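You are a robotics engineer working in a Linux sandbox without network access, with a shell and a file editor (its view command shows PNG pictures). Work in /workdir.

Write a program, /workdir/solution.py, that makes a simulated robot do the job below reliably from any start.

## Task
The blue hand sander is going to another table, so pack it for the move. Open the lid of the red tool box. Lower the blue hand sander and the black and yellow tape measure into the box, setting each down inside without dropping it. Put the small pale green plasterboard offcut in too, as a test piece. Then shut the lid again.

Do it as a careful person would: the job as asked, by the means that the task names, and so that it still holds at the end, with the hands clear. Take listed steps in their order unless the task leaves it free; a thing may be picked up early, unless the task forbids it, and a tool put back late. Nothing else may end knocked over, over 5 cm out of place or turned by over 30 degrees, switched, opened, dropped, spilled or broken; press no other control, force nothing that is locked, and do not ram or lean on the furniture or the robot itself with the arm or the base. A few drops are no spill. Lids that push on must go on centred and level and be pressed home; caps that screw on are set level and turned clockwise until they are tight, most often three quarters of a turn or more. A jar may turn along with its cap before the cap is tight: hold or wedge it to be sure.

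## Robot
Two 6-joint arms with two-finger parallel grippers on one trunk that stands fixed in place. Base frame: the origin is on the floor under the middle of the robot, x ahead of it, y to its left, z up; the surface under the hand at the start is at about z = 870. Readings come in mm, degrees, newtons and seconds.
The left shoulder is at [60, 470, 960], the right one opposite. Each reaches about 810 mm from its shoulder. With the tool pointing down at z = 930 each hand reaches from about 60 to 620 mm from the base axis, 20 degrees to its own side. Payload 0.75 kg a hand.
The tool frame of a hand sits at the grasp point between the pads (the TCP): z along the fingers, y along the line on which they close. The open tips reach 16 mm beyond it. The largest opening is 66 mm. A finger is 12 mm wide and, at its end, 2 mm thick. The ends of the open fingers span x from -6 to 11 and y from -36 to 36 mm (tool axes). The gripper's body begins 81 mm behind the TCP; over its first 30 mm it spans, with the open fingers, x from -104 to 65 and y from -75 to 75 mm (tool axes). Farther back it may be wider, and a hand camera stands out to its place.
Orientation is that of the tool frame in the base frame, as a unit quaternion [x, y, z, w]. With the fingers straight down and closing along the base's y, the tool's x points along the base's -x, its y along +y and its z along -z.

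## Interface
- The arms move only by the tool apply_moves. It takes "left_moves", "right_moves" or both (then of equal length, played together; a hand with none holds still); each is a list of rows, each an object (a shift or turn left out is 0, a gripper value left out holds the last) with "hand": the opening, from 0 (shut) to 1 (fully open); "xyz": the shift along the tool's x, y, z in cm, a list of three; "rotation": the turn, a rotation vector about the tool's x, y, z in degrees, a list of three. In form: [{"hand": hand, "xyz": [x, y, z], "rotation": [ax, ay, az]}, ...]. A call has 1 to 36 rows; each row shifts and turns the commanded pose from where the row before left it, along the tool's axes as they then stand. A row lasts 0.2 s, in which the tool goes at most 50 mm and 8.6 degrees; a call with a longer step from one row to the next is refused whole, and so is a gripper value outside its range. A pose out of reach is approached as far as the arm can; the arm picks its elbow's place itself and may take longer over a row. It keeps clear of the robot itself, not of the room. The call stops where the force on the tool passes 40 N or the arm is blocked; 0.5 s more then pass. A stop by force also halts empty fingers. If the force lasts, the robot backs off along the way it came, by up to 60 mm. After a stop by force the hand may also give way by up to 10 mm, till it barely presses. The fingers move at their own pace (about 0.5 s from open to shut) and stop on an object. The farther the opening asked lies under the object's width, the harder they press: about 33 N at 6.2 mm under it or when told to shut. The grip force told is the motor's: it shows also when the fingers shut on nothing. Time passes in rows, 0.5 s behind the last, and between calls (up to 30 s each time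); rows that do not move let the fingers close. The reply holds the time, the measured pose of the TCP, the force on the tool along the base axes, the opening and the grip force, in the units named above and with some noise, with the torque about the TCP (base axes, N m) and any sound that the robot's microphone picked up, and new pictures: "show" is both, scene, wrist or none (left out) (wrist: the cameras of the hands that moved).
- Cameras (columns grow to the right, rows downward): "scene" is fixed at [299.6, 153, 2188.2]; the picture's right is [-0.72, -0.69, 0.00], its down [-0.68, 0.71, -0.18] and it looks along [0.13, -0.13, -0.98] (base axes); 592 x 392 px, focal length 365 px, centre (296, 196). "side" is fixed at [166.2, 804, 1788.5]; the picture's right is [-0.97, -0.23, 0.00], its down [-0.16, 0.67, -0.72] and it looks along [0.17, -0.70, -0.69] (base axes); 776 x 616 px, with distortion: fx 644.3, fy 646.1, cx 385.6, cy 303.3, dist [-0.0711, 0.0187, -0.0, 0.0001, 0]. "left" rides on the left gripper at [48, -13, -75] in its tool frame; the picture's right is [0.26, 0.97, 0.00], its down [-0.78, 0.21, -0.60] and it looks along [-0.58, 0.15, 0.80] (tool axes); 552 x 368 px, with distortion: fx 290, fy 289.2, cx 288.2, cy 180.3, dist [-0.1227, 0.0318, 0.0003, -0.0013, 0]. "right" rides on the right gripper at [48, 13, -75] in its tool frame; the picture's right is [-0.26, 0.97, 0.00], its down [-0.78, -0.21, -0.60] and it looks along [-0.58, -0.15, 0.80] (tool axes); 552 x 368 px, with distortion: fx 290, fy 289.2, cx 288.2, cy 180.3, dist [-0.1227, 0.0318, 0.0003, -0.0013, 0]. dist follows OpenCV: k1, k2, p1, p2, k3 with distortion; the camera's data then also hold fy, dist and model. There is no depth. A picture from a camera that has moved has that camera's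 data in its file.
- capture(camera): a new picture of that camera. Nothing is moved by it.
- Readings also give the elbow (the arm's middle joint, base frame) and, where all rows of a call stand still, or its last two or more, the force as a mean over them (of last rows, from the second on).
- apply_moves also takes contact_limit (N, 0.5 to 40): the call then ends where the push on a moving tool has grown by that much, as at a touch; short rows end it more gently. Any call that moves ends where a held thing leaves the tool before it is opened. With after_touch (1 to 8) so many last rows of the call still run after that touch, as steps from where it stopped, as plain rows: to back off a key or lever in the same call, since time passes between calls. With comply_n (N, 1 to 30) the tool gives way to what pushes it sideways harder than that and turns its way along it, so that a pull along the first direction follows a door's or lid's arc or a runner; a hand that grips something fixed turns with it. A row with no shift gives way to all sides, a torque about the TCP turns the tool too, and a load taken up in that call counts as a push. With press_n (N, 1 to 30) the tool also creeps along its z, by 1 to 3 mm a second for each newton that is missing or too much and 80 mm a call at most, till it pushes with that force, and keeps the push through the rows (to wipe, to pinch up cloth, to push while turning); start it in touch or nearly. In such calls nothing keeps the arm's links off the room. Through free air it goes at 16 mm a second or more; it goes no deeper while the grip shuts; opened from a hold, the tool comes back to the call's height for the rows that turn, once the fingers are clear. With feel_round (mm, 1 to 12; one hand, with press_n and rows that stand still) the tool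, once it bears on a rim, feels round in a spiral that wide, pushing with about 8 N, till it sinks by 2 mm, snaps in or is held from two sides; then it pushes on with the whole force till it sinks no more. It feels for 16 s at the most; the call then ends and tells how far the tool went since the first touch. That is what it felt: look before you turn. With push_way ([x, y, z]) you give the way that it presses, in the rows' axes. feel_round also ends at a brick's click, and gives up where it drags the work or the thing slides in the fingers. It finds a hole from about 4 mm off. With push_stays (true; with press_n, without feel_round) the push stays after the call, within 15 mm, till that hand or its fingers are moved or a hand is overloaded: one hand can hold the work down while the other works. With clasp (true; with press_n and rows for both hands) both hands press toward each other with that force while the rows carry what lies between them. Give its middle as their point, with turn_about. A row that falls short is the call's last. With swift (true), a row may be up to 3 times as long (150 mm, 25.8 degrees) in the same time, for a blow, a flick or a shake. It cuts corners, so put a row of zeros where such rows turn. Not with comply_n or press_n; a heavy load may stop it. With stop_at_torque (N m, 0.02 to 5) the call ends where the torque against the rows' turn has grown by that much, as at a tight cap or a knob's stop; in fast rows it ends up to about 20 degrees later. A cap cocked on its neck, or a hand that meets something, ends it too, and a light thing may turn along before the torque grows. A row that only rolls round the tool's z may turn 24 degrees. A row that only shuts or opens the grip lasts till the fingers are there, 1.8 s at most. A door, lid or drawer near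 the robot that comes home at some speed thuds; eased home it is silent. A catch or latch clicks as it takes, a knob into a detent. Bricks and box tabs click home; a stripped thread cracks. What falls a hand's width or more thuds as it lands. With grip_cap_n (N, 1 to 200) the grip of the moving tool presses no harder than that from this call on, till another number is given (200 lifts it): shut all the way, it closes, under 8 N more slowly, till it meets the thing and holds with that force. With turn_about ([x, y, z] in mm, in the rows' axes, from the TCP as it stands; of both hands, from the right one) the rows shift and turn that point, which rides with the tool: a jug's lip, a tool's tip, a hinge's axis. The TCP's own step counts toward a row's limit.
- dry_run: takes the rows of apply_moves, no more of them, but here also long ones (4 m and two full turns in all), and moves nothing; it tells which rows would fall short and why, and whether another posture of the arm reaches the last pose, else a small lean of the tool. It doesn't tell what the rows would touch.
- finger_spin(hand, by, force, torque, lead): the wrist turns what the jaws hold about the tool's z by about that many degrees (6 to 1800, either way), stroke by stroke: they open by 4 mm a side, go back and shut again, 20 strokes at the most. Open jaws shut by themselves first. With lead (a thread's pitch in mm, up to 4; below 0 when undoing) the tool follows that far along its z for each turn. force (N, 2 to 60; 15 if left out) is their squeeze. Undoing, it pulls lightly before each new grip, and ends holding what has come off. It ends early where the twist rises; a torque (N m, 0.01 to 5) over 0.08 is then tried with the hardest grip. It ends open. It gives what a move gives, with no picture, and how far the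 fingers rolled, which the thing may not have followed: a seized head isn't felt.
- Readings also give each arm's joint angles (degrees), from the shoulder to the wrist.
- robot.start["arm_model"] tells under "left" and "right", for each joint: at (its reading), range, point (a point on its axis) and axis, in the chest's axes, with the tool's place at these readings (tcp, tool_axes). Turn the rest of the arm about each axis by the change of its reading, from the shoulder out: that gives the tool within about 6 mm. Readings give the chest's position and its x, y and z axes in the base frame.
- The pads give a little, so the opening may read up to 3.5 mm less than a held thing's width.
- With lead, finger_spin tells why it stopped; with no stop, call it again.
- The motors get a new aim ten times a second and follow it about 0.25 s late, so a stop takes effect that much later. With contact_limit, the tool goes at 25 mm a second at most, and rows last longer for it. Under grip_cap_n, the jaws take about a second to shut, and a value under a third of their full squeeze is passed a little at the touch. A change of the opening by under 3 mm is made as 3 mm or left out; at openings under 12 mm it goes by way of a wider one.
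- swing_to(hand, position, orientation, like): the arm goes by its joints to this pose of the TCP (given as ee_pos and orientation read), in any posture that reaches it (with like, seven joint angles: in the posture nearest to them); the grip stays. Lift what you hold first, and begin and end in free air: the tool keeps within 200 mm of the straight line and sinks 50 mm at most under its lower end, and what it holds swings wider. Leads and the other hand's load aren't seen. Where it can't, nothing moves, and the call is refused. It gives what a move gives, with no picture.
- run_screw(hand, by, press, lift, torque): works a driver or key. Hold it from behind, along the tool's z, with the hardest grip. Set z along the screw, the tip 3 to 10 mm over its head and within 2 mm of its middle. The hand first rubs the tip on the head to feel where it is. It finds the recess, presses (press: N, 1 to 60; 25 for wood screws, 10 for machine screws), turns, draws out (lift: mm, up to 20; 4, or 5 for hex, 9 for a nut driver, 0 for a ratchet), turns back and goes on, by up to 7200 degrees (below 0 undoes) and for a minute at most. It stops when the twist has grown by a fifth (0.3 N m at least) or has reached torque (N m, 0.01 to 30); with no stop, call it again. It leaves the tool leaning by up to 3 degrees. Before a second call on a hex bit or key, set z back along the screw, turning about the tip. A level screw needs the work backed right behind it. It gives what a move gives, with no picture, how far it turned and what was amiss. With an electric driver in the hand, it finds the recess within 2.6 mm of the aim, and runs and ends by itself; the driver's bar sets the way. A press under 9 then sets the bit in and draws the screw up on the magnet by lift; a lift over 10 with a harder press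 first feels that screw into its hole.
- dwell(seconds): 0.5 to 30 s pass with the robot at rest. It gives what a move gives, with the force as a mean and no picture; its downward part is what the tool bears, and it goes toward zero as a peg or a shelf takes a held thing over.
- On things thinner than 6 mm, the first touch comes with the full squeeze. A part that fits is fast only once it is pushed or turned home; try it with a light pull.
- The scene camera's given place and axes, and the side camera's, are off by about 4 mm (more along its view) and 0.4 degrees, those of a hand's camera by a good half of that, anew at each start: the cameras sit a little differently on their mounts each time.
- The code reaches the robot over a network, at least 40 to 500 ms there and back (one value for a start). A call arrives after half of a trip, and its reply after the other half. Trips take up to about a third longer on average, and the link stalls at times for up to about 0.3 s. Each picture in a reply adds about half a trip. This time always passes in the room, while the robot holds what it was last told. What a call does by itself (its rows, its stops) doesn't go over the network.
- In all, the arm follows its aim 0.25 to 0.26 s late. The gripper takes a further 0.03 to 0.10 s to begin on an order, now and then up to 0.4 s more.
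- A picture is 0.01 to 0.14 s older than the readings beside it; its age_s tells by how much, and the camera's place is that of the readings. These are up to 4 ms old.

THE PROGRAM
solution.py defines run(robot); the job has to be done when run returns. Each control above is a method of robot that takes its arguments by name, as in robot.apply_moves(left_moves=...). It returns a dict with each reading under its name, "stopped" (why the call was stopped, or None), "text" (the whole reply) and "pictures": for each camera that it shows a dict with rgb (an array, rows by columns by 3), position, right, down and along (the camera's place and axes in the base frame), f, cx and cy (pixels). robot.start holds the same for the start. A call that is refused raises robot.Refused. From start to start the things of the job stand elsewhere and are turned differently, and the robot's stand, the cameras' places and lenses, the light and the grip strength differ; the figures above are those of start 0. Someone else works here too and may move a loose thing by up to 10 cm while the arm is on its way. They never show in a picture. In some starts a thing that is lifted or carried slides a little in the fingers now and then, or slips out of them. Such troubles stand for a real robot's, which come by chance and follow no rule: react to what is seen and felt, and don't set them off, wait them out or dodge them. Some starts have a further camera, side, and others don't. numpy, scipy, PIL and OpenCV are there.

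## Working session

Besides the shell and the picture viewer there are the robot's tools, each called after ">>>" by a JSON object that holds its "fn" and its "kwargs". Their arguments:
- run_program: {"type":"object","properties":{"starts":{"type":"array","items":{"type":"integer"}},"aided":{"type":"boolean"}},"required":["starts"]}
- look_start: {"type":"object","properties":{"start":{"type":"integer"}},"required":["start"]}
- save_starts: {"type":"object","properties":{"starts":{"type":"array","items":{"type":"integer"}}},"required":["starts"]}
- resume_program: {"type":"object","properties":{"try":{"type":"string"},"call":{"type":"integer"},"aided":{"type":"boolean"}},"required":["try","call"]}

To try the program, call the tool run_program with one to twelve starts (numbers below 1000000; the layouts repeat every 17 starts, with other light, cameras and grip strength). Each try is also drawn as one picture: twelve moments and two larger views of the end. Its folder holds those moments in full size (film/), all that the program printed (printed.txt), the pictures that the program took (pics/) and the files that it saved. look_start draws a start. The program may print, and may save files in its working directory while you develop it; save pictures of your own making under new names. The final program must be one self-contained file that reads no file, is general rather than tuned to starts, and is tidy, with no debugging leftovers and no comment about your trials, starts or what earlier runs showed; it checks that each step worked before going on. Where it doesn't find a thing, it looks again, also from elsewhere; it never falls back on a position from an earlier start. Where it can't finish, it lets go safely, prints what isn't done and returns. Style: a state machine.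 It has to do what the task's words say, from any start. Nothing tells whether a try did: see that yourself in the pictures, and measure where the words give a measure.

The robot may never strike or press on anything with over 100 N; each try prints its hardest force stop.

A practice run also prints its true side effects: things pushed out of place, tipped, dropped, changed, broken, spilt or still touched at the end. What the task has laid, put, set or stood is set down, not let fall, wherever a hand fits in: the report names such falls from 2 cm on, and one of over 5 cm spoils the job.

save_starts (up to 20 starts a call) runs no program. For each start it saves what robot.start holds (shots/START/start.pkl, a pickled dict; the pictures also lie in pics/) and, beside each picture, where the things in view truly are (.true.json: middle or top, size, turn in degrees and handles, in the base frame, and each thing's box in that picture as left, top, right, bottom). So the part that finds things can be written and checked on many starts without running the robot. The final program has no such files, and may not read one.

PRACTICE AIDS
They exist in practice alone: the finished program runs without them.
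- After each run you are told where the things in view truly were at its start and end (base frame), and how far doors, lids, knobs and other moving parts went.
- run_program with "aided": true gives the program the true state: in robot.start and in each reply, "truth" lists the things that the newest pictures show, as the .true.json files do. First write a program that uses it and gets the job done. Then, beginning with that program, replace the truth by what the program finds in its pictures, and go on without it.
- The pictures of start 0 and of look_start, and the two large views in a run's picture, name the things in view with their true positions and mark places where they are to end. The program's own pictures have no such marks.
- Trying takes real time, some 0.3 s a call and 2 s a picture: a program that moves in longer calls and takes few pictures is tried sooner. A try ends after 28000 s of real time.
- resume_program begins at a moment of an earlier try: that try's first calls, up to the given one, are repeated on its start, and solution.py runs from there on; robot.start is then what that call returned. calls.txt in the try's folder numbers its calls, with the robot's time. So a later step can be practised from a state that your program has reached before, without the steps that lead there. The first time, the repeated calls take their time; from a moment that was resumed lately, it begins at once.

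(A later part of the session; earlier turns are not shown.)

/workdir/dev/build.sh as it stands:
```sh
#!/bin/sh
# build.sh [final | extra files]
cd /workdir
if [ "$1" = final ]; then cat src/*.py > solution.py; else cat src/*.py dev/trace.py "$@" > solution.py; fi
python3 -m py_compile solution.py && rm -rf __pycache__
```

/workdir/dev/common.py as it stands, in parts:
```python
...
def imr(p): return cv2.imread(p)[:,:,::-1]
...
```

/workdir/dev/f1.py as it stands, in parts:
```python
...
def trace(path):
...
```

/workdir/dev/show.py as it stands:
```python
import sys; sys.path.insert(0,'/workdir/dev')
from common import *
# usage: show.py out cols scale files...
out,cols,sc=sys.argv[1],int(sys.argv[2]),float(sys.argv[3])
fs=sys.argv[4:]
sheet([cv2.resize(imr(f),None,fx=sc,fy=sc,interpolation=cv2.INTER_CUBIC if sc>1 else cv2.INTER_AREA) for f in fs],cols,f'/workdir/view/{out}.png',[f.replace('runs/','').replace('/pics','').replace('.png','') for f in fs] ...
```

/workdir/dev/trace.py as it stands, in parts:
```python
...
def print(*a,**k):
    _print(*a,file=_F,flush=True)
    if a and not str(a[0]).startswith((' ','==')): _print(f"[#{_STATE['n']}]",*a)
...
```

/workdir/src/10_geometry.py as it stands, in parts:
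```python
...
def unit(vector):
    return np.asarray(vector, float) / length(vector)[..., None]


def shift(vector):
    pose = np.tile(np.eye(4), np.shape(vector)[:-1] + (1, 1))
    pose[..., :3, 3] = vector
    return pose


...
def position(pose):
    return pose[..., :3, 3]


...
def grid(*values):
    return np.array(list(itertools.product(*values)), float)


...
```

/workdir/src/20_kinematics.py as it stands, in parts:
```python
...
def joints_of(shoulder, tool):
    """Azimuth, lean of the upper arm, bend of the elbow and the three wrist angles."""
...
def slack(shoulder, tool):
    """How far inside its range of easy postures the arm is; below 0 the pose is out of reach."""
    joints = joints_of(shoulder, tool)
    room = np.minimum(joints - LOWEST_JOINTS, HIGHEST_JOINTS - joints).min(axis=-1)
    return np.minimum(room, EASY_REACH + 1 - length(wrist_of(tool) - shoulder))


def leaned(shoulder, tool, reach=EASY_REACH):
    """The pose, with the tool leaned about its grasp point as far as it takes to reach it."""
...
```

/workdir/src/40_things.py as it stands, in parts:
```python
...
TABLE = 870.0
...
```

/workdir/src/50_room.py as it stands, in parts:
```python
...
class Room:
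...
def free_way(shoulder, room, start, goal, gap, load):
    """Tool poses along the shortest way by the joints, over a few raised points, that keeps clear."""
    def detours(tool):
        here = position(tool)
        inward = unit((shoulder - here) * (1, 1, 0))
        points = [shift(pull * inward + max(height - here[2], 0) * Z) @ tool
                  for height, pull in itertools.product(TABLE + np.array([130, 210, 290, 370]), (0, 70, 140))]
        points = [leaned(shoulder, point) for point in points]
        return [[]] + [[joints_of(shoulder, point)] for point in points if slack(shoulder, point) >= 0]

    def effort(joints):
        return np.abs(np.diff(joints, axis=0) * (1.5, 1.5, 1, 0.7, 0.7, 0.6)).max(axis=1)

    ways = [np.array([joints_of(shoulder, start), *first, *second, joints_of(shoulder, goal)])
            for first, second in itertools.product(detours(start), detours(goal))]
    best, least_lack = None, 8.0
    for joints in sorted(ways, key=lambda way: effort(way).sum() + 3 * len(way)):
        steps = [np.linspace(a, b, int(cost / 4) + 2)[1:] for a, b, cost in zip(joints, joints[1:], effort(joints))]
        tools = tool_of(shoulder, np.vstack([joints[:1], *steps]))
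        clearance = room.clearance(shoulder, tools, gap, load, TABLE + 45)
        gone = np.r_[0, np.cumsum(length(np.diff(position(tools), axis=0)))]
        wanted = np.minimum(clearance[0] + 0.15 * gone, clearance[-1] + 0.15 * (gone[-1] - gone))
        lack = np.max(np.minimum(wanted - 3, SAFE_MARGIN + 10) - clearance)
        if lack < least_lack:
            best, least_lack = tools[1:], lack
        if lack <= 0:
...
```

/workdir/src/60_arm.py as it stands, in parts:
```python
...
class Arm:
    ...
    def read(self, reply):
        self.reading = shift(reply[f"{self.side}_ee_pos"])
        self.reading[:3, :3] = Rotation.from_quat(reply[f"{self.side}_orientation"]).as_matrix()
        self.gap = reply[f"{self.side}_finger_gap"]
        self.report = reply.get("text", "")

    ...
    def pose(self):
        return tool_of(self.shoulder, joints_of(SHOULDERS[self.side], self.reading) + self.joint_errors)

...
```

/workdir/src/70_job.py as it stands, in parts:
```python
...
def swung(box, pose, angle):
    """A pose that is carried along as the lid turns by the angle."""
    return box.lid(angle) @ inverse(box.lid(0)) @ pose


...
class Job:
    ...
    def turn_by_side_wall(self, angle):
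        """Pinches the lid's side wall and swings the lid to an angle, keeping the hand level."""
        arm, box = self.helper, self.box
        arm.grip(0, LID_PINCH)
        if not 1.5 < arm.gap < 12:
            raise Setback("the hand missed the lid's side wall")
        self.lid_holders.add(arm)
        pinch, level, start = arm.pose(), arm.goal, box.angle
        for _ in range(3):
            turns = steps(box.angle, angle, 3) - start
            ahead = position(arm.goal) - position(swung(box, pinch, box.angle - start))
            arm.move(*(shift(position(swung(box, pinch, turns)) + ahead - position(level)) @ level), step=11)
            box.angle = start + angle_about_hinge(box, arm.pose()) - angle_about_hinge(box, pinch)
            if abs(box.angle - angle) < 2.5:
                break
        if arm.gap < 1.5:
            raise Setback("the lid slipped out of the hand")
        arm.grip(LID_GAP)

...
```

```bash
cd /workdir && grep "land<" runs/010_start0/trace.txt | sed 's/^ *//' | awk '{print}' | sed -E 's/ t[0-9]+//; s/ r[0-9.]+ / /; s/ g[0-9.]+//; s/ +/ /g' | paste - - | cut -c1-200; sed -n '/#155/,$p' runs/010_start0/trace.txt | cut -c1-135 | sed 's/^ *//'
```

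```text
#57 l land<set_down n4 p[467. 73. 953.] e[-0.2 0.7 -0.8] lag-12.2 F[ 20 -16 7]	#58 l land<set_down n1 p[467. 73. 953.] e[-0.2 0.7 2. ] lag-7.9 F[ 19 -16 9]
#59 l land<set_down n1 p[467. 73. 953.] e[-0.1 0.5 4.8] lag-3.3 F[ 7 -6 5]	#60 l land<set_down n1 p[467. 73. 953.] e[-0.5 0.6 7.9] lag1.7 F[-13 12 0]
#61 l land<set_down n1 p[467. 72. 953.] e[-0.4 -0. 10.8] lag6.8 F[-16 15 3]	#87 r land<set_down n4 p[496. -64. 931.] e[-0. -0.9 -5.1] lag-5.1 F[6 6 4]
#88 r land<set_down n1 p[496. -64. 927.] e[-0.1 -0.8 -5.3] lag-5.3 F[7 6 4]	#89 r land<set_down n1 p[497. -64. 927.] e[ 0.4 -0.7 -2.9] lag-2.9 F[0 0 2]
#90 r land<set_down n1 p[497. -64. 924.] e[ 0.4 -0.6 -2.4] lag-2.4 F[3 2 5]	#91 r land<set_down n1 p[497. -64. 923.] e[ 0.5 -0.5 -1.2] lag-1.2 F[5 5 7]
#92 r land<set_down n1 p[497. -63. 922.] e[1.3 0. 1.7] lag1.7 F[7 6 9]	#93 r land<set_down n1 p[498. -63. 921.] e[2. 0.2 3.7] lag3.6 F[16 17 15]
#94 r land<set_down n1 p[499. -63. 921.] e[2.5 0.6 6.7] lag6.6 F[10 8 15]	#108 r land<pick n3 p[ 648. -445. 912.] e[-2.2 2.7 6.5] lag-1.3 F[-28 -2 -2]
#110 r land<pick n1 p[ 650. -447. 911.] e[-0.3 0.8 8.1] lag0.2 F[-15 -1 1]	#111 r land<pick n1 p[ 651. -448. 909.] e[0.8 0.4 8.8] lag0.9 F[-10 0 2]
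#112 r land<pick n1 p[ 653. -448. 908.] e[ 2.5 0.1 11.4] lag3.4 F[6 1 6]	#113 r land<pick n1 p[ 653. -448. 904.] e[ 2.5 0.3 10.6] lag2.6 F[6 2 7]
#114 r land<pick n1 p[ 653. -448. 902.] e[ 2.5 0.3 11.6] lag3.7 F[6 1 6]	#115 r land<pick n1 p[ 653. -448. 899.] e[ 2.9 -0.4 11.3] lag3.4 F[3 0 6]
#116 r land<pick n1 p[ 653. -449. 897.] e[ 2.8 -0.5 12.6] lag4.6 F[6 1 7]	#117 r land<pick n1 p[ 652. -449. 893.] e[ 1.6 -0.6 11. ] lag3.1 F[2 0 5]
#118 r land<pick n1 p[ 652. -449. 890.] e[ 1.8 -0.7 11.2] lag3.3 F[6 0 7]	#119 r land<pick n1 p[ 652. -449. 890.] e[ 2. -0.8 14. ] lag6.0 F[ 9 1 10]
#120 r land<pick n1 p[ 653. -449. 889.] e[ 2.3 -0.8 16.8] lag8.8 F[ 9 3 14]	#121 r land<pick n1 p[ 653. -449. 889.] e[ 2.3 -0.5 19.7] lag11.7 F[13 3 17]
#131 r land<set_down n4 p[ 450. -149. 905.] e[ 1.4 -1. 1. ] lag0.9 F[0 2 5]	#132 r land<set_down n1 p[ 451. -149. 904.] e[ 2.2 -1.5 2.3] lag2.2 F[5 6 6]
#133 r land<set_down n1 p[ 450. -150. 900.] e[ 1.7 -2. 1.6] lag1.6 F[-4 -3 5]	#134 r land<set_down n1 p[ 451. -149. 898.] e[ 2.6 -1.1 3. ] lag2.9 F[3 4 6]
#135 r land<set_down n1 p[ 451. -149. 896.] e[ 2.8 -1. 3.4] lag3.3 F[4 4 6]	#136 r land<set_down n1 p[ 451. -149. 891.] e[ 2.1 -1.6 1.5] lag1.5 F[5 6 6]
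#137 r land<set_down n1 p[ 451. -149. 890.] e[ 2.7 -1.5 3.2] lag3.1 F[5 4 5]	#138 r land<set_down n1 p[ 451. -149. 889.] e[ 2.7 -1. 5.3] lag5.2 F[ 7 7 11]
#139 r land<set_down n1 p[ 452. -148. 888.] e[ 3.1 -0.9 7.8] lag7.7 F[16 15 16]	#140 r land<set_down n1 p[ 452. -148. 888.] e[ 3.2 -0.9 10.8] lag10.7 F[14 16 19]
#155 t310 l take_open_lid n18 p[ 472.  180. 1055.] e[2.3 1.4 1.5] r0.1 lag0.0 g49.7 F[ 2 -1  5]
== ease_shut #155
#156 t313 r travel<view_of_lid n15 p[ 359. -219. 1220.] e[-0.8 -2.7 -1.5] r1.0 lag-1.4 g65.8 F[-12 -10 -16]
#157 seen ('[471. -31. 870.] -17.6', np.float64(16.4)) q0.74 m149 x[-0.2 -4.2  0.1 -0.3 -0.3 -0.2 -0.6]
#158 t316 r travel<take_handle n10 p[ 466. -127. 1150.] e[-1.3 -0.9  3.3] r0.8 lag3.2 g65.8 F[2 1 7]
#159 t318 r grip<take_handle n2 p[ 467. -127. 1150.] e[-0.6 -0.9  2.7] r0.6 lag2.6 g55.9 F[-3 -1  2]
#160 t319 r take_handle<ease_shut n2 p[ 475. -103. 1123.] e[-1.  -2.8 -2. ] r1.1 lag-2.0 g55.9 F[-16 -10  -8]
#161 t321 r take_handle<ease_shut n5 p[ 486.  -71. 1096.] e[ 0.3 -3.3  0.7] r0.5 lag0.7 g55.9 F[-15 -12  -4]
#162 t322 r grip<take_handle n2 p[ 485.  -67. 1095.] e[-1.  0. -1.] r0.7 lag-1.0 g22.2 F[-9 -6  0]
#163 t324 l ease_shut n5 p[ 469.  182. 1027.] e[4.1 1.7 9.5] r1.5 lag8.0 g49.7 F[ 3 -1 10]
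#164 t326 l leave_lid<ease_shut n8 p[ 389.  206. 1017.] e[ 5.7  0.6 -1. ] r0.4 lag-9.1 g49.7 F[ 9 -9 -8]
#165 t330 r turn_by_handle<ease_shut n14 p[ 467.  -60. 1070.] e[-0.1  1.5 -5.8] r1.5 lag-17.8 g22.0 F[15 10  5] heard: click
#166 t330 r ease_shut n1 p[ 466.  -60. 1070.] e[ 1.4  0.8 -3.3] r0.8 lag-15.3 g22.2 F[17 14  6]
#167 t331 r ease_shut n1 p[ 465.  -60. 1070.] e[ 2.4  0.1 -0.7] r0.3 lag-12.6 g22.2 F[21 16  7]
#168 t333 r grip<leave_handle n2 p[ 467.  -60. 1073.] e[ 4.2 -0.4  2.4] r0.7 lag-9.5 g56.1 F[-1 -2 -1]
#169 t334 r leave_handle<ease_shut n4 p[ 434. -113. 1114.] e[ 2.3  1.6 -5.5] r0.8 lag-14.6 g56.1 F[13 12  4]
#170 t339 r travel<leave_handle n21 p[ 303. -471. 1157.] e[ 2.1 -1.1 -1.4] r0.6 lag-4.7 g56.1 F[ 4  0 -3]
#171 t342 r grip<leave_handle n2 p[ 302. -471. 1157.] e[ 1.6 -1.4 -1.1] r0.4 lag-4.4 g66.0 F[0 0 1]
#172 t343 l grip<ease_shut n2 p[ 388.  208. 1018.] e[ 4.1  2.4 -0. ] r0.6 lag-8.1 g65.8 F[ 4 -2 -7]
== survey #172
#173 t351 l travel<park n36 p[ 352.  509. 1112.] e[ 51.5  39.  -46. ] r47.1 lag-51.1 g65.8 F[ 0  0 -9]
#174 t354 l travel<park n14 p[ 301.  469. 1155.] e[ 0.4 -1.1 -2.6] r0.2 lag-5.9 g65.8 F[ 2 -2 -8]
#175 box True [478. -30. 870.] -16.5 1.2 q0.97 m120 x[ 5.5 -1.7 -0.1  0.   0.   1.1  1.2]
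hand sander True [465.  64. 875.] -107.7 True
tape measure True [498. -62. 875.] 27.3 True
plasterboard offcut True [ 448. -152.  875.] -92.7 True
== decide #175
== finish #175
done: the sander, the tape measure and the offcut are in the box, and its lid is shut
```

```bash
cd /workdir && ls runs/010_start0/*.png | tr '\n' ' '; python3 dev/show.py a 3 1.1 runs/010_start0/fit041.png runs/010_start0/fit046.png runs/010_start0/fit068.png runs/010_start0/fit071.png runs/010_start0/fit102.png runs/010_start0/fit105.png; python3 - <<'EOF'
import sys; sys.path.insert(0,'dev')
from common import *
import glob
fs=sorted(glob.glob('runs/010_start0/pics/*_scene.png')); print(fs)
ims=[cv2.resize(imr(f)[130:250,190:360],None,fx=3.2,fy=3.2,interpolation=cv2.INTER_CUBIC) for f in fs[-5:-1][::3]]
a=imr('view/a.png'); b=np.zeros((384,a.shape[1],3),np.uint8)
for k,i in enumerate(ims): b[:i.shape[0],k*544:k*544+i.shape[1]]=i
cv2.imwrite('view/a.png',np.vstack([a,b])[:,:,::-1])
EOF
```

```text
runs/010_start0/film.png runs/010_start0/fit001.png runs/010_start0/fit003.png runs/010_start0/fit006.png runs/010_start0/fit012.png runs/010_start0/fit030.png runs/010_start0/fit039.png runs/010_start0/fit041.png runs/010_start0/fit043.png runs/010_start0/fit046.png runs/010_start0/fit051.png runs/010_start0/fit066.png runs/010_start0/fit068.png runs/010_start0/fit071.png runs/010_start0/fit081.png runs/010_start0/fit099.png runs/010_start0/fit102.png runs/010_start0/fit105.png runs/010_start0/fit125.png runs/010_start0/fit145.png runs/010_start0/fit157.png runs/010_start0/fit175.png ['runs/010_start0/pics/000_scene.png', 'runs/010_start0/pics/001_scene.png', 'runs/010_start0/pics/040_scene.png', 'runs/010_start0/pics/052_scene.png', 'runs/010_start0/pics/066_scene.png', 'runs/010_start0/pics/084_scene.png',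 'runs/010_start0/pics/101_scene.png', 'runs/010_start0/pics/122_scene.png', 'runs/010_start0/pics/150_scene.png', 'runs/010_start0/pics/172_scene.png', 'runs/010_start0/pics/206_scene.png']
```

View /workdir/view/a.png

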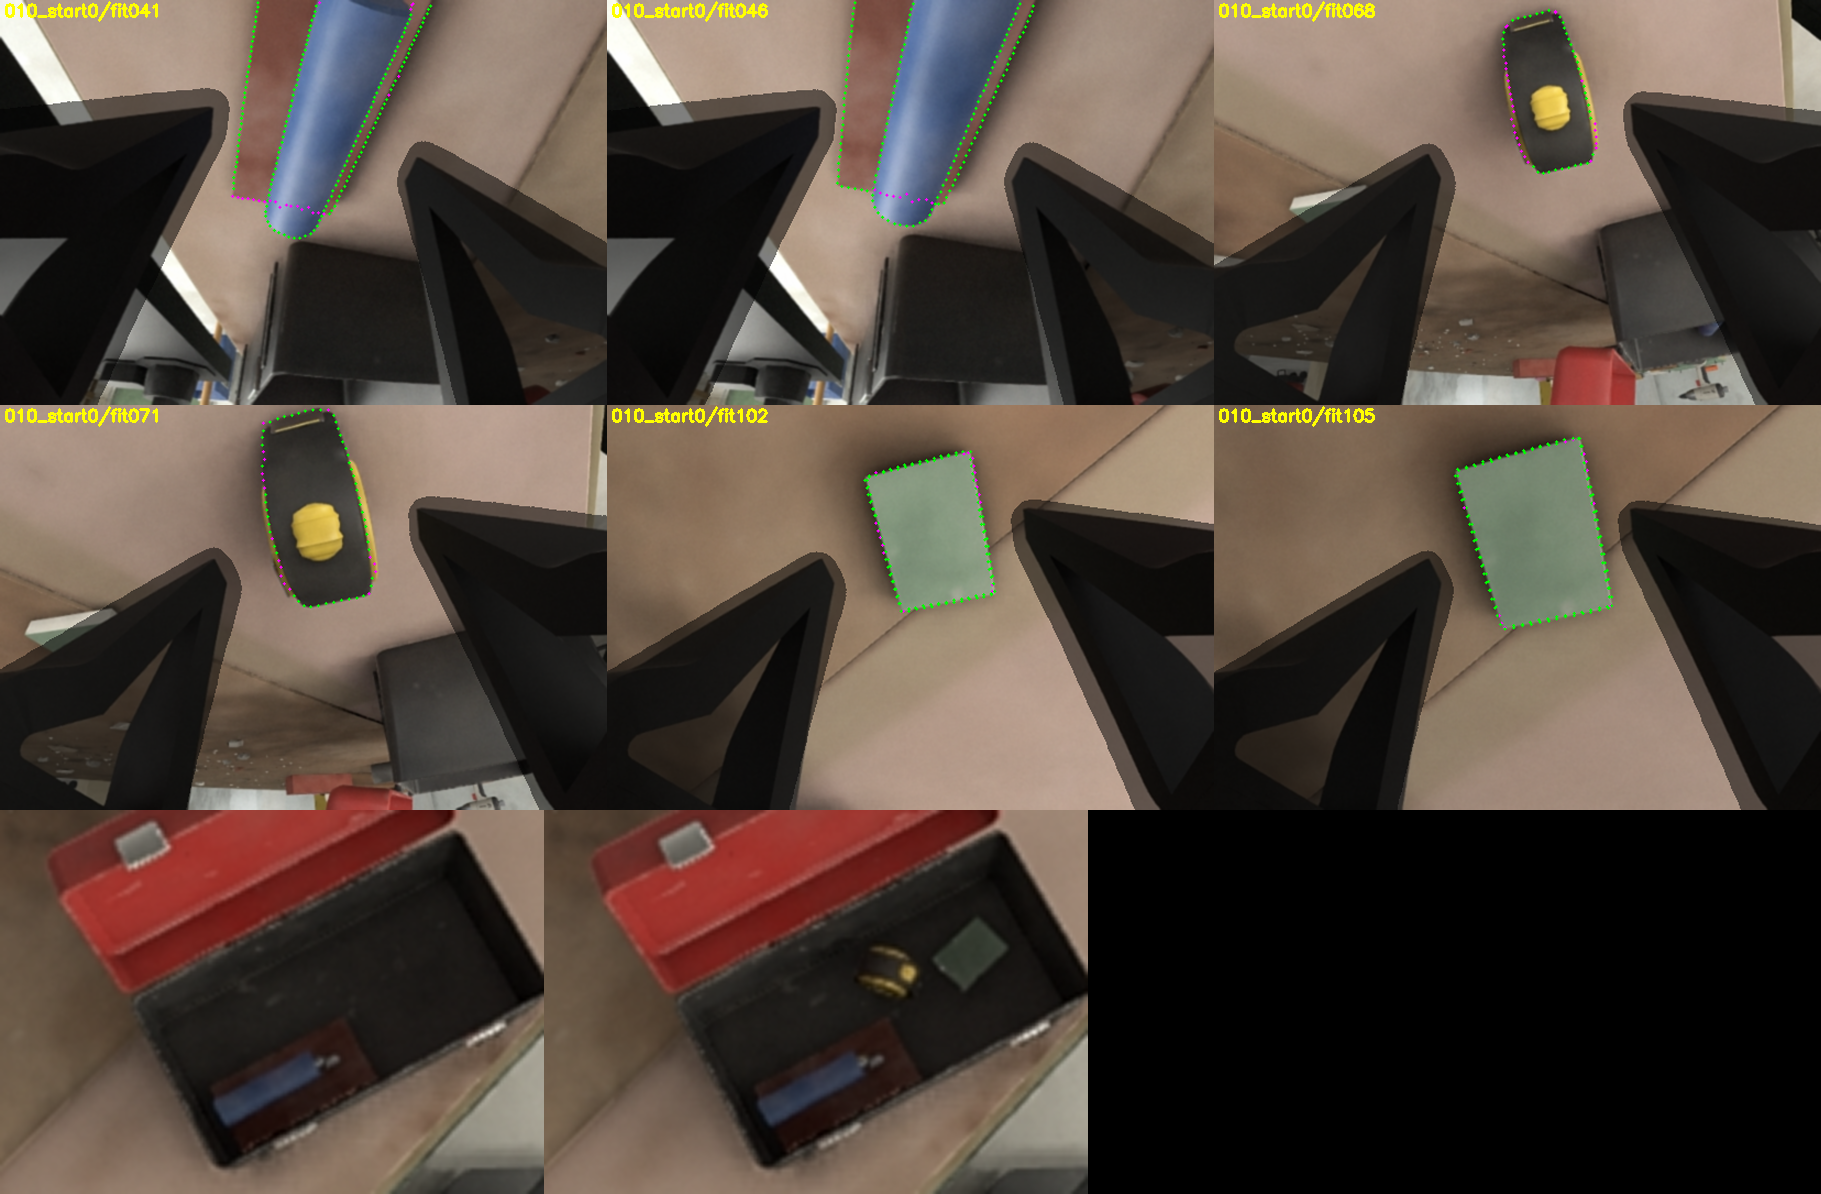

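```bash
cd /workdir && cat > dev/ed.py <<'EOF'
def sub(p,pairs):
    s=open(p).read()
    for a,b in pairs:
        assert s.count(a)==1,(p,a,s.count(a))
        s=s.replace(a,b)
    open(p,'w').write(s)
def span(p,a,b=None):
    s=open(p).read(); i=s.index(a); return s[i:s.index(b,i)] if b else s[i:]
EOF
python3 - <<'EOF'
import sys; sys.path.insert(0,'dev')
from ed import *
p='src/50_room.py'
sub(p,[(span(p,"    def detours(tool):","        steps = [np.linspace"),
'''    def detours(tool):
        here = position(tool)
        height, pull = grid(TABLE + np.array([130, 210, 290, 370]), (0, 70, 140, 210)).T
        moves = np.outer(pull, unit((shoulder - here) * (1, 1, 0))) + np.outer(np.maximum(height - here[2], 0), Z)
        points = leaned(shoulder, shift(np.unique(moves, axis=0)) @ tool)
        return [[]] + [[point] for point in points[slack(shoulder, points) >= 0]]

    def effort(joints):
        return np.abs(np.diff(joints, axis=0) * (1.5, 1.5, 1, 0.7, 0.7, 0.6)).max(axis=1)

    def cost(way):
        height = 0 if load is None else position(way)[:, 2].max()
        return effort(joints_of(shoulder, way)).sum() + 3 * len(way) + 0.4 * height

    ways = [np.array([start, *first, *second, goal]) for first in detours(start) for second in detours(goal)]
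    best, least_lack = None, 8.0
    for way in sorted(ways, key=cost):
        joints = joints_of(shoulder, way)
'''),
("steps = [np.linspace(a, b, int(cost / 4) + 2)[1:] for a, b, cost in zip(joints, joints[1:], effort(joints))]",
 "steps = [np.linspace(a, b, int(far / 4) + 2)[1:] for a, b, far in zip(joints, joints[1:], effort(joints))]")])
p='src/70_job.py'
sub(p,[("            ahead = position(arm.goal) - position(swung(box, pinch, box.angle - start))\n",
"            ahead = position(arm.goal) - position(swung(box, pinch, box.angle - start))\n            ahead -= box.pose[:3, 1] * (ahead @ box.pose[:3, 1])\n")])
EOF
dev/build.sh
```

```text
(no output)
```

>>> {"fn": "run_program", "kwargs": {"starts": [1,2,3,4,5,6,7,8], "aided": true}}

```text
start 1: the program ran to its end; ended at 210 s after 97 calls; force stops 0; side effects: none; picture: runs/011_start1/film.png
truly, at the start (base frame, mm): fitter's tool box lid middle [448.0, 41.0, 1037.0], turned to -0.0 degrees (shut 0.0, open 105.0); hand sander middle [462.0, 420.0, 911.0], turned 142.0 degrees; fitter's tool box middle [449.0, 41.0, 931.0], turned -85.0 degrees; tape measure middle [538.0, -342.0, 903.0], turned 75.0 degrees; plasterboard offcut middle [643.0, -345.0, 880.0], turned -106.0 degrees; steel pipe middle [527.0, 572.0, 902.0], turned -90.0 degrees
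truly, at the end (base frame, mm): fitter's tool box lid middle [627.0, 54.0, 1087.0], turned to 105.0 degrees (shut 0.0, open 105.0); hand sander middle [407.0, 121.0, 915.0], turned 94.0 degrees; fitter's tool box middle [453.0, 39.0, 931.0], turned -85.0 degrees; tape measure middle [538.0, -342.0, 903.0], turned 75.0 degrees; plasterboard offcut middle [602.0, -391.0, 880.0], turned -96.0 degrees; rubble lump middle [831.0, -422.0, 898.0], turned -90.0 degrees; plasterboard offcut middle [837.0, -395.0, 880.0], turned -70.0 degrees; plaster flake middle [831.0, -241.0, 877.0], turned 153.0 degrees; steel pipe middle [527.0, 572.0, 902.0], turned -90.0 degrees; red roll cradle middle [781.0, -646.0, 949.0], turned -68.0 degrees; plaster crumb middle [809.0, -50.0, 879.0], turned -40.0 degrees; plaster flake middle [940.0, -541.0, 877.0], turned 44.0 degrees
truly, parts that move: fitter's tool box lid turns from 0 (shut) to 105 (open) degrees: -0 at the start, -0 to 105 on the way, 105 at the end
[#97] pick: the tape measure is not where it was expected
[#97] EXIT
calibrate drag raise_lid pick set_down pick recover t=209.2

start 2: the program ran to its end; ended at 320 s after 171 calls; force stops 0; side effects: none; picture: runs/011_start2/film.png
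truly, at the start (base frame, mm): fitter's tool box lid middle [418.0, -46.0, 1037.0], turned to -0.0 degrees (shut 0.0, open 105.0); hand sander middle [390.0, 271.0, 911.0], turned 173.0 degrees; fitter's tool box middle [419.0, -46.0, 931.0], turned -91.0 degrees; tape measure middle [502.0, -336.0, 903.0], turned 57.0 degrees; plasterboard offcut middle [617.0, -373.0, 880.0], turned 143.0 degrees; steel pipe middle [527.0, 522.0, 902.0], turned -90.0 degrees
truly, at the end (base frame, mm): fitter's tool box lid middle [430.0, -44.0, 1037.0], turned to -0.0 degrees (shut 0.0, open 105.0); hand sander middle [394.0, 41.0, 915.0], turned 90.0 degrees; fitter's tool box middle [432.0, -44.0, 931.0], turned -90.0 degrees; tape measure middle [470.0, -81.0, 907.0], turned 45.0 degrees; plasterboard offcut middle [424.0, -157.0, 880.0], turned 61.0 degrees; steel pipe middle [527.0, 522.0, 902.0], turned -90.0 degrees
truly, parts that move: fitter's tool box lid turns from 0 (shut) to 105 (open) degrees: -0 at the start, -0 to 105 on the way, -0 at the end
[#171] done: the sander, the tape measure and the offcut are in the box, and its lid is shut
calibrate raise_lid pick set_down pick set_down pick set_down take_open_lid ease_shut finish t=319.5

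start 3: the program ran to its end; ended at 379 s after 198 calls; force stops 0; side effects: none; picture: runs/011_start3/film.png
truly, at the start (base frame, mm): fitter's tool box lid middle [419.0, 10.0, 1037.0], turned to -0.0 degrees (shut 0.0, open 105.0); hand sander middle [449.0, 328.0, 911.0], turned -174.0 degrees; fitter's tool box middle [420.0, 10.0, 931.0], turned -82.0 degrees; tape measure middle [335.0, -369.0, 903.0], turned -72.0 degrees; plasterboard offcut middle [672.0, -339.0, 880.0], turned -68.0 degrees; steel pipe middle [527.0, 522.0, 902.0], turned -90.0 degrees
truly, at the end (base frame, mm): fitter's tool box lid middle [434.0, 9.0, 1037.0], turned to -0.0 degrees (shut 0.0, open 105.0); hand sander middle [392.0, 95.0, 915.0], turned 97.0 degrees; fitter's tool box middle [435.0, 9.0, 931.0], turned -83.0 degrees; tape measure middle [470.0, -19.0, 907.0], turned 52.0 degrees; plasterboard offcut middle [429.0, -107.0, 880.0], turned 52.0 degrees; steel pipe middle [527.0, 522.0, 902.0], turned -90.0 degrees
truly, parts that move: fitter's tool box lid turns from 0 (shut) to 105 (open) degrees: -0 at the start, -0 to 105 on the way, -0 at the end
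[#198] done: the sander, the tape measure and the offcut are in the box, and its lid is shut
calibrate drag raise_lid pick set_down pick set_down pick set_down take_open_lid ease_shut finish t=378.7

start 4: the program ran to its end; ended at 381 s after 211 calls; force stops 0; side effects: none; picture: runs/011_start4/film.png
truly, at the start (base frame, mm): fitter's tool box lid middle [411.0, -89.0, 1037.0], turned to -0.0 degrees (shut 0.0, open 105.0); hand sander middle [391.0, 343.0, 911.0], turned -21.0 degrees; fitter's tool box middle [412.0, -89.0, 931.0], turned -87.0 degrees; tape measure middle [383.0, -456.0, 903.0], turned -154.0 degrees; plasterboard offcut middle [624.0, -307.0, 880.0], turned -107.0 degrees; steel pipe middle [527.0, 472.0, 902.0], turned -90.0 degrees
truly, at the end (base frame, mm): fitter's tool box lid middle [417.0, -83.0, 1037.0], turned to -0.0 degrees (shut 0.0, open 105.0); hand sander middle [380.0, -1.0, 915.0], turned -86.0 degrees; fitter's tool box middle [418.0, -82.0, 931.0], turned -86.0 degrees; tape measure middle [454.0, -105.0, 907.0], turned -131.0 degrees; plasterboard offcut middle [412.0, -196.0, 880.0], turned -115.0 degrees; steel pipe middle [527.0, 472.0, 902.0], turned -90.0 degrees
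truly, parts that move: fitter's tool box lid turns from 0 (shut) to 105 (open) degrees: -0 at the start, -0 to 105 on the way, -0 at the end
[#211] done: the sander, the tape measure and the offcut are in the box, and its lid is shut
calibrate pick set_down raise_lid pick set_down pick set_down pick set_down take_open_lid ease_shut finish t=381.0

start 5: the program ran to its end; ended at 510 s after 266 calls; force stops 0; side effects: none; picture: runs/011_start5/film.png
truly, at the start (base frame, mm): fitter's tool box lid middle [438.0, -90.0, 1037.0], turned to -0.0 degrees (shut 0.0, open 105.0); hand sander middle [417.0, 277.0, 911.0], turned 139.0 degrees; fitter's tool box middle [439.0, -90.0, 931.0], turned -79.0 degrees; tape measure middle [542.0, -366.0, 903.0], turned -41.0 degrees; plasterboard offcut middle [665.0, -301.0, 880.0], turned 2.0 degrees; steel pipe middle [527.0, 472.0, 902.0], turned -90.0 degrees
truly, at the end (base frame, mm): fitter's tool box lid middle [443.0, -85.0, 1037.0], turned to -0.0 degrees (shut 0.0, open 105.0); hand sander middle [397.0, -3.0, 915.0], turned 100.0 degrees; fitter's tool box middle [444.0, -85.0, 931.0], turned -80.0 degrees; tape measure middle [487.0, -118.0, 907.0], turned 55.0 degrees; plasterboard offcut middle [451.0, -206.0, 880.0], turned 56.0 degrees; steel pipe middle [527.0, 472.0, 902.0], turned -90.0 degrees
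truly, parts that move: fitter's tool box lid turns from 0 (shut) to 105 (open) degrees: -0 at the start, -0 to 105 on the way, -0 at the end
[#266] done: the sander, the tape measure and the offcut are in the box, and its lid is shut
calibrate drag drag pick set_down drag raise_lid pick set_down pick set_down pick set_down take_open_lid ease_shut finish t=509.6

start 6: the program ran to its end; ended at 378 s after 223 calls; force stops 0; side effects: none; picture: runs/011_start6/film.png
truly, at the start (base frame, mm): fitter's tool box lid middle [469.0, -70.0, 1037.0], turned to -0.0 degrees (shut 0.0, open 105.0); hand sander middle [442.0, 225.0, 911.0], turned -16.0 degrees; fitter's tool box middle [470.0, -70.0, 931.0], turned -90.0 degrees; tape measure middle [442.0, -454.0, 903.0], turned -83.0 degrees; plasterboard offcut middle [639.0, -328.0, 880.0], turned -7.0 degrees; steel pipe middle [527.0, 472.0, 902.0], turned -90.0 degrees
truly, at the end (base frame, mm): fitter's tool box lid middle [477.0, -68.0, 1037.0], turned to -0.0 degrees (shut 0.0, open 105.0); hand sander middle [437.0, 19.0, 915.0], turned -91.0 degrees; fitter's tool box middle [478.0, -68.0, 931.0], turned -91.0 degrees; tape measure middle [509.0, -87.0, 907.0], turned 45.0 degrees; plasterboard offcut middle [453.0, -178.0, 880.0], turned -120.0 degrees; steel pipe middle [527.0, 472.0, 902.0], turned -90.0 degrees
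truly, parts that move: fitter's tool box lid turns from 0 (shut) to 105 (open) degrees: -0 at the start, -0 to 105 on the way, -0 at the end
[#223] done: the sander, the tape measure and the offcut are in the box, and its lid is shut
calibrate pick set_down raise_lid pick set_down pick set_down pick set_down take_open_lid ease_shut finish t=378.2

start 7: the program ran to its end; ended at 347 s after 188 calls; force stops 0; side effects: none; picture: runs/011_start7/film.png
truly, at the start (base frame, mm): fitter's tool box lid middle [372.0, -100.0, 1037.0], turned to -0.0 degrees (shut 0.0, open 105.0); hand sander middle [359.0, 277.0, 911.0], turned 45.0 degrees; fitter's tool box middle [373.0, -100.0, 931.0], turned -89.0 degrees; tape measure middle [293.0, -348.0, 903.0], turned 26.0 degrees; plasterboard offcut middle [650.0, -468.0, 880.0], turned 27.0 degrees; steel pipe middle [477.0, 472.0, 902.0], turned -90.0 degrees
truly, at the end (base frame, mm): fitter's tool box lid middle [383.0, -99.0, 1037.0], turned to -0.0 degrees (shut 0.0, open 105.0); hand sander middle [349.0, -12.0, 915.0], turned -90.0 degrees; fitter's tool box middle [384.0, -99.0, 931.0], turned -90.0 degrees; tape measure middle [420.0, -132.0, 907.0], turned 59.0 degrees; plasterboard offcut middle [370.0, -220.0, 880.0], turned 45.0 degrees; steel pipe middle [477.0, 472.0, 902.0], turned -90.0 degrees
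truly, parts that move: fitter's tool box lid turns from 0 (shut) to 105 (open) degrees: -0 at the start, -0 to 105 on the way, -0 at the end
[#188] done: the sander, the tape measure and the offcut are in the box, and its lid is shut
calibrate drag raise_lid pick set_down pick set_down pick set_down take_open_lid ease_shut finish t=346.6

start 8: the program ran to its end; ended at 427 s after 231 calls; force stops 0; side effects: none; picture: runs/011_start8/film.png
truly, at the start (base frame, mm): fitter's tool box lid middle [401.0, -1.0, 1037.0], turned to -0.0 degrees (shut 0.0, open 105.0); hand sander middle [395.0, 401.0, 911.0], turned -62.0 degrees; fitter's tool box middle [402.0, -1.0, 931.0], turned -81.0 degrees; tape measure middle [493.0, -399.0, 903.0], turned -18.0 degrees; plasterboard offcut middle [654.0, -355.0, 880.0], turned -46.0 degrees; steel pipe middle [527.0, 572.0, 902.0], turned -90.0 degrees
truly, at the end (base frame, mm): fitter's tool box lid middle [419.0, -8.0, 1037.0], turned to -0.0 degrees (shut 0.0, open 105.0); hand sander middle [374.0, 73.0, 915.0], turned -81.0 degrees; fitter's tool box middle [420.0, -8.0, 931.0], turned -81.0 degrees; tape measure middle [461.0, -32.0, 907.0], turned 52.0 degrees; plasterboard offcut middle [424.0, -130.0, 880.0], turned -113.0 degrees; steel pipe middle [527.0, 572.0, 902.0], turned -90.0 degrees
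truly, parts that move: fitter's tool box lid turns from 0 (shut) to 105 (open) degrees: -0 at the start, -0 to 105 on the way, -0 at the end
[#231] done: the sander, the tape measure and the offcut are in the box, and its lid is shut
calibrate pick set_down raise_lid pick set_down pick set_down pick set_down take_open_lid ease_shut finish t=426.2
```

```bash
cd /workdir; for i in 1 2 3 4 5 6 7 8; do echo "-- $i"; grep -E "calibrated|sight|seen|move " runs/011_start$i/trace.txt | sed -E 's/^ *//; s/np.float64//; s/ x\[.*//; s/sight ([0-9]+)\.[0-9]+/s\1/; s/ +/ /g; s/joints \[[^]]*\]//; s/ m[0-9]+//' | sed -E 's/^#[0-9]+ //' | awk '{ if ($1=="move"||$1=="calibrated") printf "\n%s", $0; else printf " | %s",$0 } END {print ""}' | sed 's/plasterboard //; s/ measure//; s/hand //; /^$/d' | cut -c1-230; done
```

```text
-- 1
calibrated left [ 3.8 -5.7 8.6] [-0. -0. 0. 1.3 2.5 2.1] q0.91
calibrated right [-8.9 16.2 5.2] [ 0. -0. 0. -1.8 -0.6 -4.8] q0.85
move offcut False tilt 25  pull [-61.1 -51.7 0. ] | s9 [ 638. -342. 877.] 72.5 q0.74 | s1 [ 637. -342. 878.] 72.6 q0.75 | seen ('[442. 42. 872.] 5.0', (1.0)) q0.89
move sander True tilt 0  spot [-35. 85. 5.] 90.0 | s9 [456. 416. 876.] 142.4 q0.86 | s0 [456. 416. 876.] 142.4 q0.87 | s1 [456. 417. 876.] 142.5 q0.84
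move tape True tilt 30  spot [ 35. -35. 5.] -120.0 | s17 [ 536. -330. 877.] -103.7 q0.60
move tape True tilt 30  spot [ 35. -35. 5.] -120.0 | s2 [ 538. -332. 877.] -106.3 q0.52 | sight the tape measure is not where it was expected [ 538. -332. 877.] -106.3 q0.40
-- 2
calibrated left [12.2 -2.6 0.2] [-0. 0. -0. 0.5 0.4 2.4] q0.87
calibrated right [-0.3 -1.8 0.8] [-0. 0. 0. 0.9 -1.5 -2.4] q0.87 | seen ('[428. -45. 872.] -1.2', (-0.6)) q0.88
move sander True tilt 6  spot [-35. 85. 5.] 90.0 | s4 [396. 267. 872.] 173.2 q0.88 | s0 [396. 267. 872.] 173.2 q0.86
move tape True tilt 12  spot [ 35. -35. 5.] 45.0 | s3 [ 511. -334. 872.] 57.6 q0.74 | s0 [ 511. -334. 872.] 57.5 q0.72
move offcut True tilt 12  spot [ -15. -115. 5.] -120.0 | s7 [ 623. -369. 874.] -37.6 q0.87 | s0 [ 622. -369. 873.] -37.5 q0.84 | seen ('[429. -45. 871.] -0.2', (22.9)) q0.77
-- 3
calibrated left [-4.1 1.1 1.5] [ 0. 0. -0. -3. -1.1 -0.8] q0.91
calibrated right [ 3.2 0.1 -1.2] [-0. 0. -0. -0.8 1.2 -3.6] q0.85
move offcut False tilt 30  pull [-97.8 -20.9 0. ] | s4 [ 670. -340. 874.] -68.9 q0.79 | seen ('[417. 8. 872.] 8.3', (0.2)) q0.88
move sander True tilt 0  spot [-35. 85. 5.] 90.0 | s8 [445. 321. 872.] -173.3 q0.88 | s0 [445. 320. 872.] -173.3 q0.88 | s0 [445. 320. 872.] -173.3 q0.86
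move tape True tilt 18  spot [ 35. -35. 5.] -135.0 | s5 [ 334. -369. 873.] 109.8 q0.64 | s3 [ 334. -368. 876.] 108.0 q0.56
move offcut True tilt 6  spot [ -15. -115. 5.] 45.0 | s4 [ 582. -356. 874.] -76.9 q0.83 | s0 [ 582. -357. 875.] -77.0 q0.84 | seen ('[421. 8. 873.] 7.6', (21.4)) q0.79
-- 4
calibrated left [ 8. 17.2 10. ] [ 0. -0. 0. -2.5 -0.2 -1.2] q0.87
calibrated right [11.3 12.8 5.4] [ 0. 0. -0. 1.3 1.2 -4.7] q0.86
move offcut False tilt 18  spot [ 500. -580. 870.] -60.0 | s9 [ 629. -292. 879.] 71.8 q0.83 | s1 [ 628. -293. 880.] 71.9 q0.85 | s0 [ 629. -292. 880.] 72.0 q0.84 | seen ('[414. -77. 872.] 3.6', (0.4)) q0.85
move sander True tilt 6  spot [-35. 85. 5.] -90.0 | s6 [395. 354. 875.] -20.8 q0.85 | s0 [395. 355. 875.] -20.8 q0.85
move tape True tilt 12  spot [ 35. -25. 5.] 45.0 | s7 [ 388. -439. 876.] 26.6 q0.72 | s0 [ 388. -440. 876.] 26.4 q0.76
move offcut True tilt 12  spot [ -15. -115. 5.] 60.0 | s10 [ 503. -577. 876.] -59.4 q0.77 | s1 [ 503. -577. 878.] -59.5 q0.81 | s0 [ 503. -577. 877.] -59.6 q0.79 | seen ('[419. -69. 873.] 4.2', (19.8)) q0.75
-- 5
calibrated left [12. 14.9 4.4] [ 0. 0. -0. -3.6 0.9 -4.3] q0.87
calibrated right [ 4.2 11. 5.4] [ 0. 0. -0. 0.4 1.1 -0.9] q0.81
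move offcut False tilt 40  pull [-29.8 -52.1 0. ] | s10 [ 667. -290. 880.] 2.2 q0.79 | s0 [ 667. -291. 880.] 2.3 q0.82
move offcut False tilt 25  pull [-21. -34.1 0. ] | s9 [ 642. -319. 879.] -0.5 q0.78 | s0 [ 642. -319. 879.] -0.4 q0.80 | no move for plasterboard offcut False
move tape False tilt 12  spot [ 440. -460. 870.] 180.0 | s14 [ 539. -356. 878.] 138.7 q0.56 | s1 [ 538. -355. 880.] 138.4 q0.63 | s1 [ 539. -355. 881.] 139.1 q0.57
move offcut False tilt 40  pull [-42.7 -67.7 0. ] | s10 [ 625. -329. 880.] -1.9 q0.84 | s0 [ 624. -329. 881.] -1.8 q0.83 | seen ('[437. -83. 868.] 10.3', (2.7)) q0.80
move sander True tilt 18  spot [-35. 85. 5.] 90.0 | s7 [423. 280. 873.] 139.5 q0.84 | s0 [423. 280. 872.] 139.5 q0.82
move tape True tilt 12  spot [ 35. -35. 5.] -135.0 | s4 [ 443. -464. 875.] -179.0 q0.67 | s0 [ 443. -464. 874.] -179.0 q0.72
move offcut True tilt 6  spot [ -15. -115. 5.] 45.0 | s9 [ 580. -377. 878.] -2.8 q0.79 | s1 [ 580. -377. 880.] -2.7 q0.81 | s0 [ 580. -377. 879.] -2.8 q0.82 | seen ('[443. -76. 872.] 10.6', (21.7)) q0.75
-- 6
calibrated left [14.5 -6.2 7.5] [ 0. 0. 0. -0.5 1.8 -2.1] q0.86
calibrated right [10.6 -2.9 7.1] [ 0. 0. 0. 1.3 -0.2 0.8] q0.86
move offcut False tilt 12  spot [ 380. -580. 870.] 150.0 | s13 [ 650. -325. 880.] -7.8 q0.75 | s1 [ 650. -324. 882.] -8.3 q0.82 | s0 [ 650. -325. 881.] -8.3 q0.83 | seen ('[472. -71. 871.] 0.2', (1.1)) q0.85
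move sander True tilt 12  spot [-35. 85. 5.] -90.0 | s8 [446. 220. 876.] -14.4 q0.90 | s1 [446. 221. 877.] -14.4 q0.90 | s0 [447. 221. 877.] -14.4 q0.88
move tape True tilt 12  spot [ 35. -25. 5.] -135.0 | s13 [ 448. -449. 879.] 96.9 q0.70 | s1 [ 448. -449. 879.] 97.0 q0.70 | s4 [ 450. -448. 882.] 96.5 q0.59
move offcut True tilt 12  spot [ -15. -115. 5.] 60.0 | s15 [ 384. -578. 878.] -29.4 q0.87
move offcut True tilt 12  spot [ -15. -115. 5.] 60.0 | s2 [ 384. -577. 880.] -29.5 q0.89 | s1 [ 384. -578. 878.] -29.4 q0.81 | seen ('[482. -68. 871.] 0.3', (18.1)) q0.79
-- 7
calibrated left [ 2.1 -13. 3.7] [ 0. -0. 0. 2.5 2.6 -1.7] q0.88
calibrated right [ 0. -8.8 6.4] [ 0. -0. 0. 1.3 -0.3 0.2] q0.85
move offcut False tilt 40  pull [-69.4 39.8 0. ] | s6 [ 653. -478. 876.] 26.3 q0.88 | seen ('[ 374. -107. 871.] 1.1', (0.2)) q0.87
move sander True tilt 6  spot [-35. 85. 5.] -90.0 | s4 [355. 271. 872.] 45.7 q0.92 | s0 [356. 272. 872.] 45.7 q0.90
move tape True tilt 30  spot [ 35. -25. 5.] 60.0 | s7 [ 300. -354. 874.] 26.1 q0.79 | s0 [ 300. -355. 874.] 27.0 q0.79
move offcut True tilt 6  spot [ -15. -115. 5.] 45.0 | s5 [ 592. -436. 874.] 22.2 q0.86 | s0 [ 592. -436. 874.] 22.0 q0.85 | seen ('[ 387. -106. 873.] 1.9', (20.1)) q0.78
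-- 8
calibrated left [-19.1 -4.9 -6.3] [ 0. -0. 0. 2.8 -1. -1.8] q0.87
calibrated right [-18.4 0.2 -4.2] [ 0. 0. 0. -1.4 -0.1 -1.2] q0.83
move offcut False tilt 30  spot [ 380. -550. 870.] 150.0 | s9 [ 638. -357. 869.] -44.6 q0.74 | s0 [ 637. -356. 870.] -44.5 q0.73 | s0 [ 637. -356. 869.] -44.6 q0.74 | seen ('[397. 1. 872.] 9.1', (-1.7)) q0.84
move sander True tilt 0  spot [-35. 85. 5.] -90.0 | s8 [381. 406. 866.] -63.0 q0.94 | s0 [380. 406. 866.] -63.0 q0.91 | s1 [380. 405. 865.] -63.2 q0.84
move tape True tilt 18  spot [ 35. -25. 5.] -135.0 | s8 [ 484. -407. 868.] 164.5 q0.66 | s0 [ 484. -406. 868.] 164.2 q0.68 | s1 [ 483. -406. 868.] 164.7 q0.68
move offcut True tilt 12  spot [ -15. -115. 5.] 60.0 | s15 [ 387. -556. 863.] -30.8 q0.84
move offcut True tilt 12  spot [ -15. -115. 5.] 60.0 | s1 [ 386. -557. 862.] -30.2 q0.75 | s1 [ 386. -556. 861.] -30.3 q0.73 | seen ('[408. -3. 873.] 9.6', (22.5)) q0.71
```

```bash
cd /workdir && cat > dev/sights.py <<'EOF'
import sys,re,glob
# sights.py word runs... -> fit files of the last sights of that thing
word=sys.argv[1]
for d in sys.argv[2:]:
    cur=None; last=None
    for l in open(d+'/trace.txt'):
        if l.startswith('  move'): cur=l
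        m=re.match(r'\s*#(\d+) sight',l)
        if m and cur and word in cur: last=f'{d}/fit{int(m.group(1)):03d}.png'
    if last: print(last)
EOF
python3 dev/show.py a 3 1.1 $(python3 dev/sights.py tape runs/011_start{1,2,3,4,5,6,7,8}) runs/011_start1/fit094.png; grep sight runs/011_start1/trace.txt | tail -3
```

```text
  #92 sight 17.37160473576883 [ 536. -330.  877.] -103.7 q0.60 m40 x[ -4.7  14.6   7.2  -0.1   0.9 -17.4]
  #94 sight 2.9532078951717926 [ 538. -332.  877.] -106.3 q0.52 m37 x[ 1.1 -2.5  0.1  0.1  0.4 -2.5]
  #97 sight the tape measure is not where it was expected [ 538. -332.  877.] -106.3 q0.40 m27 x[ 0.  -0.7 -0.4  0.1 -0.2 -0.1]
```

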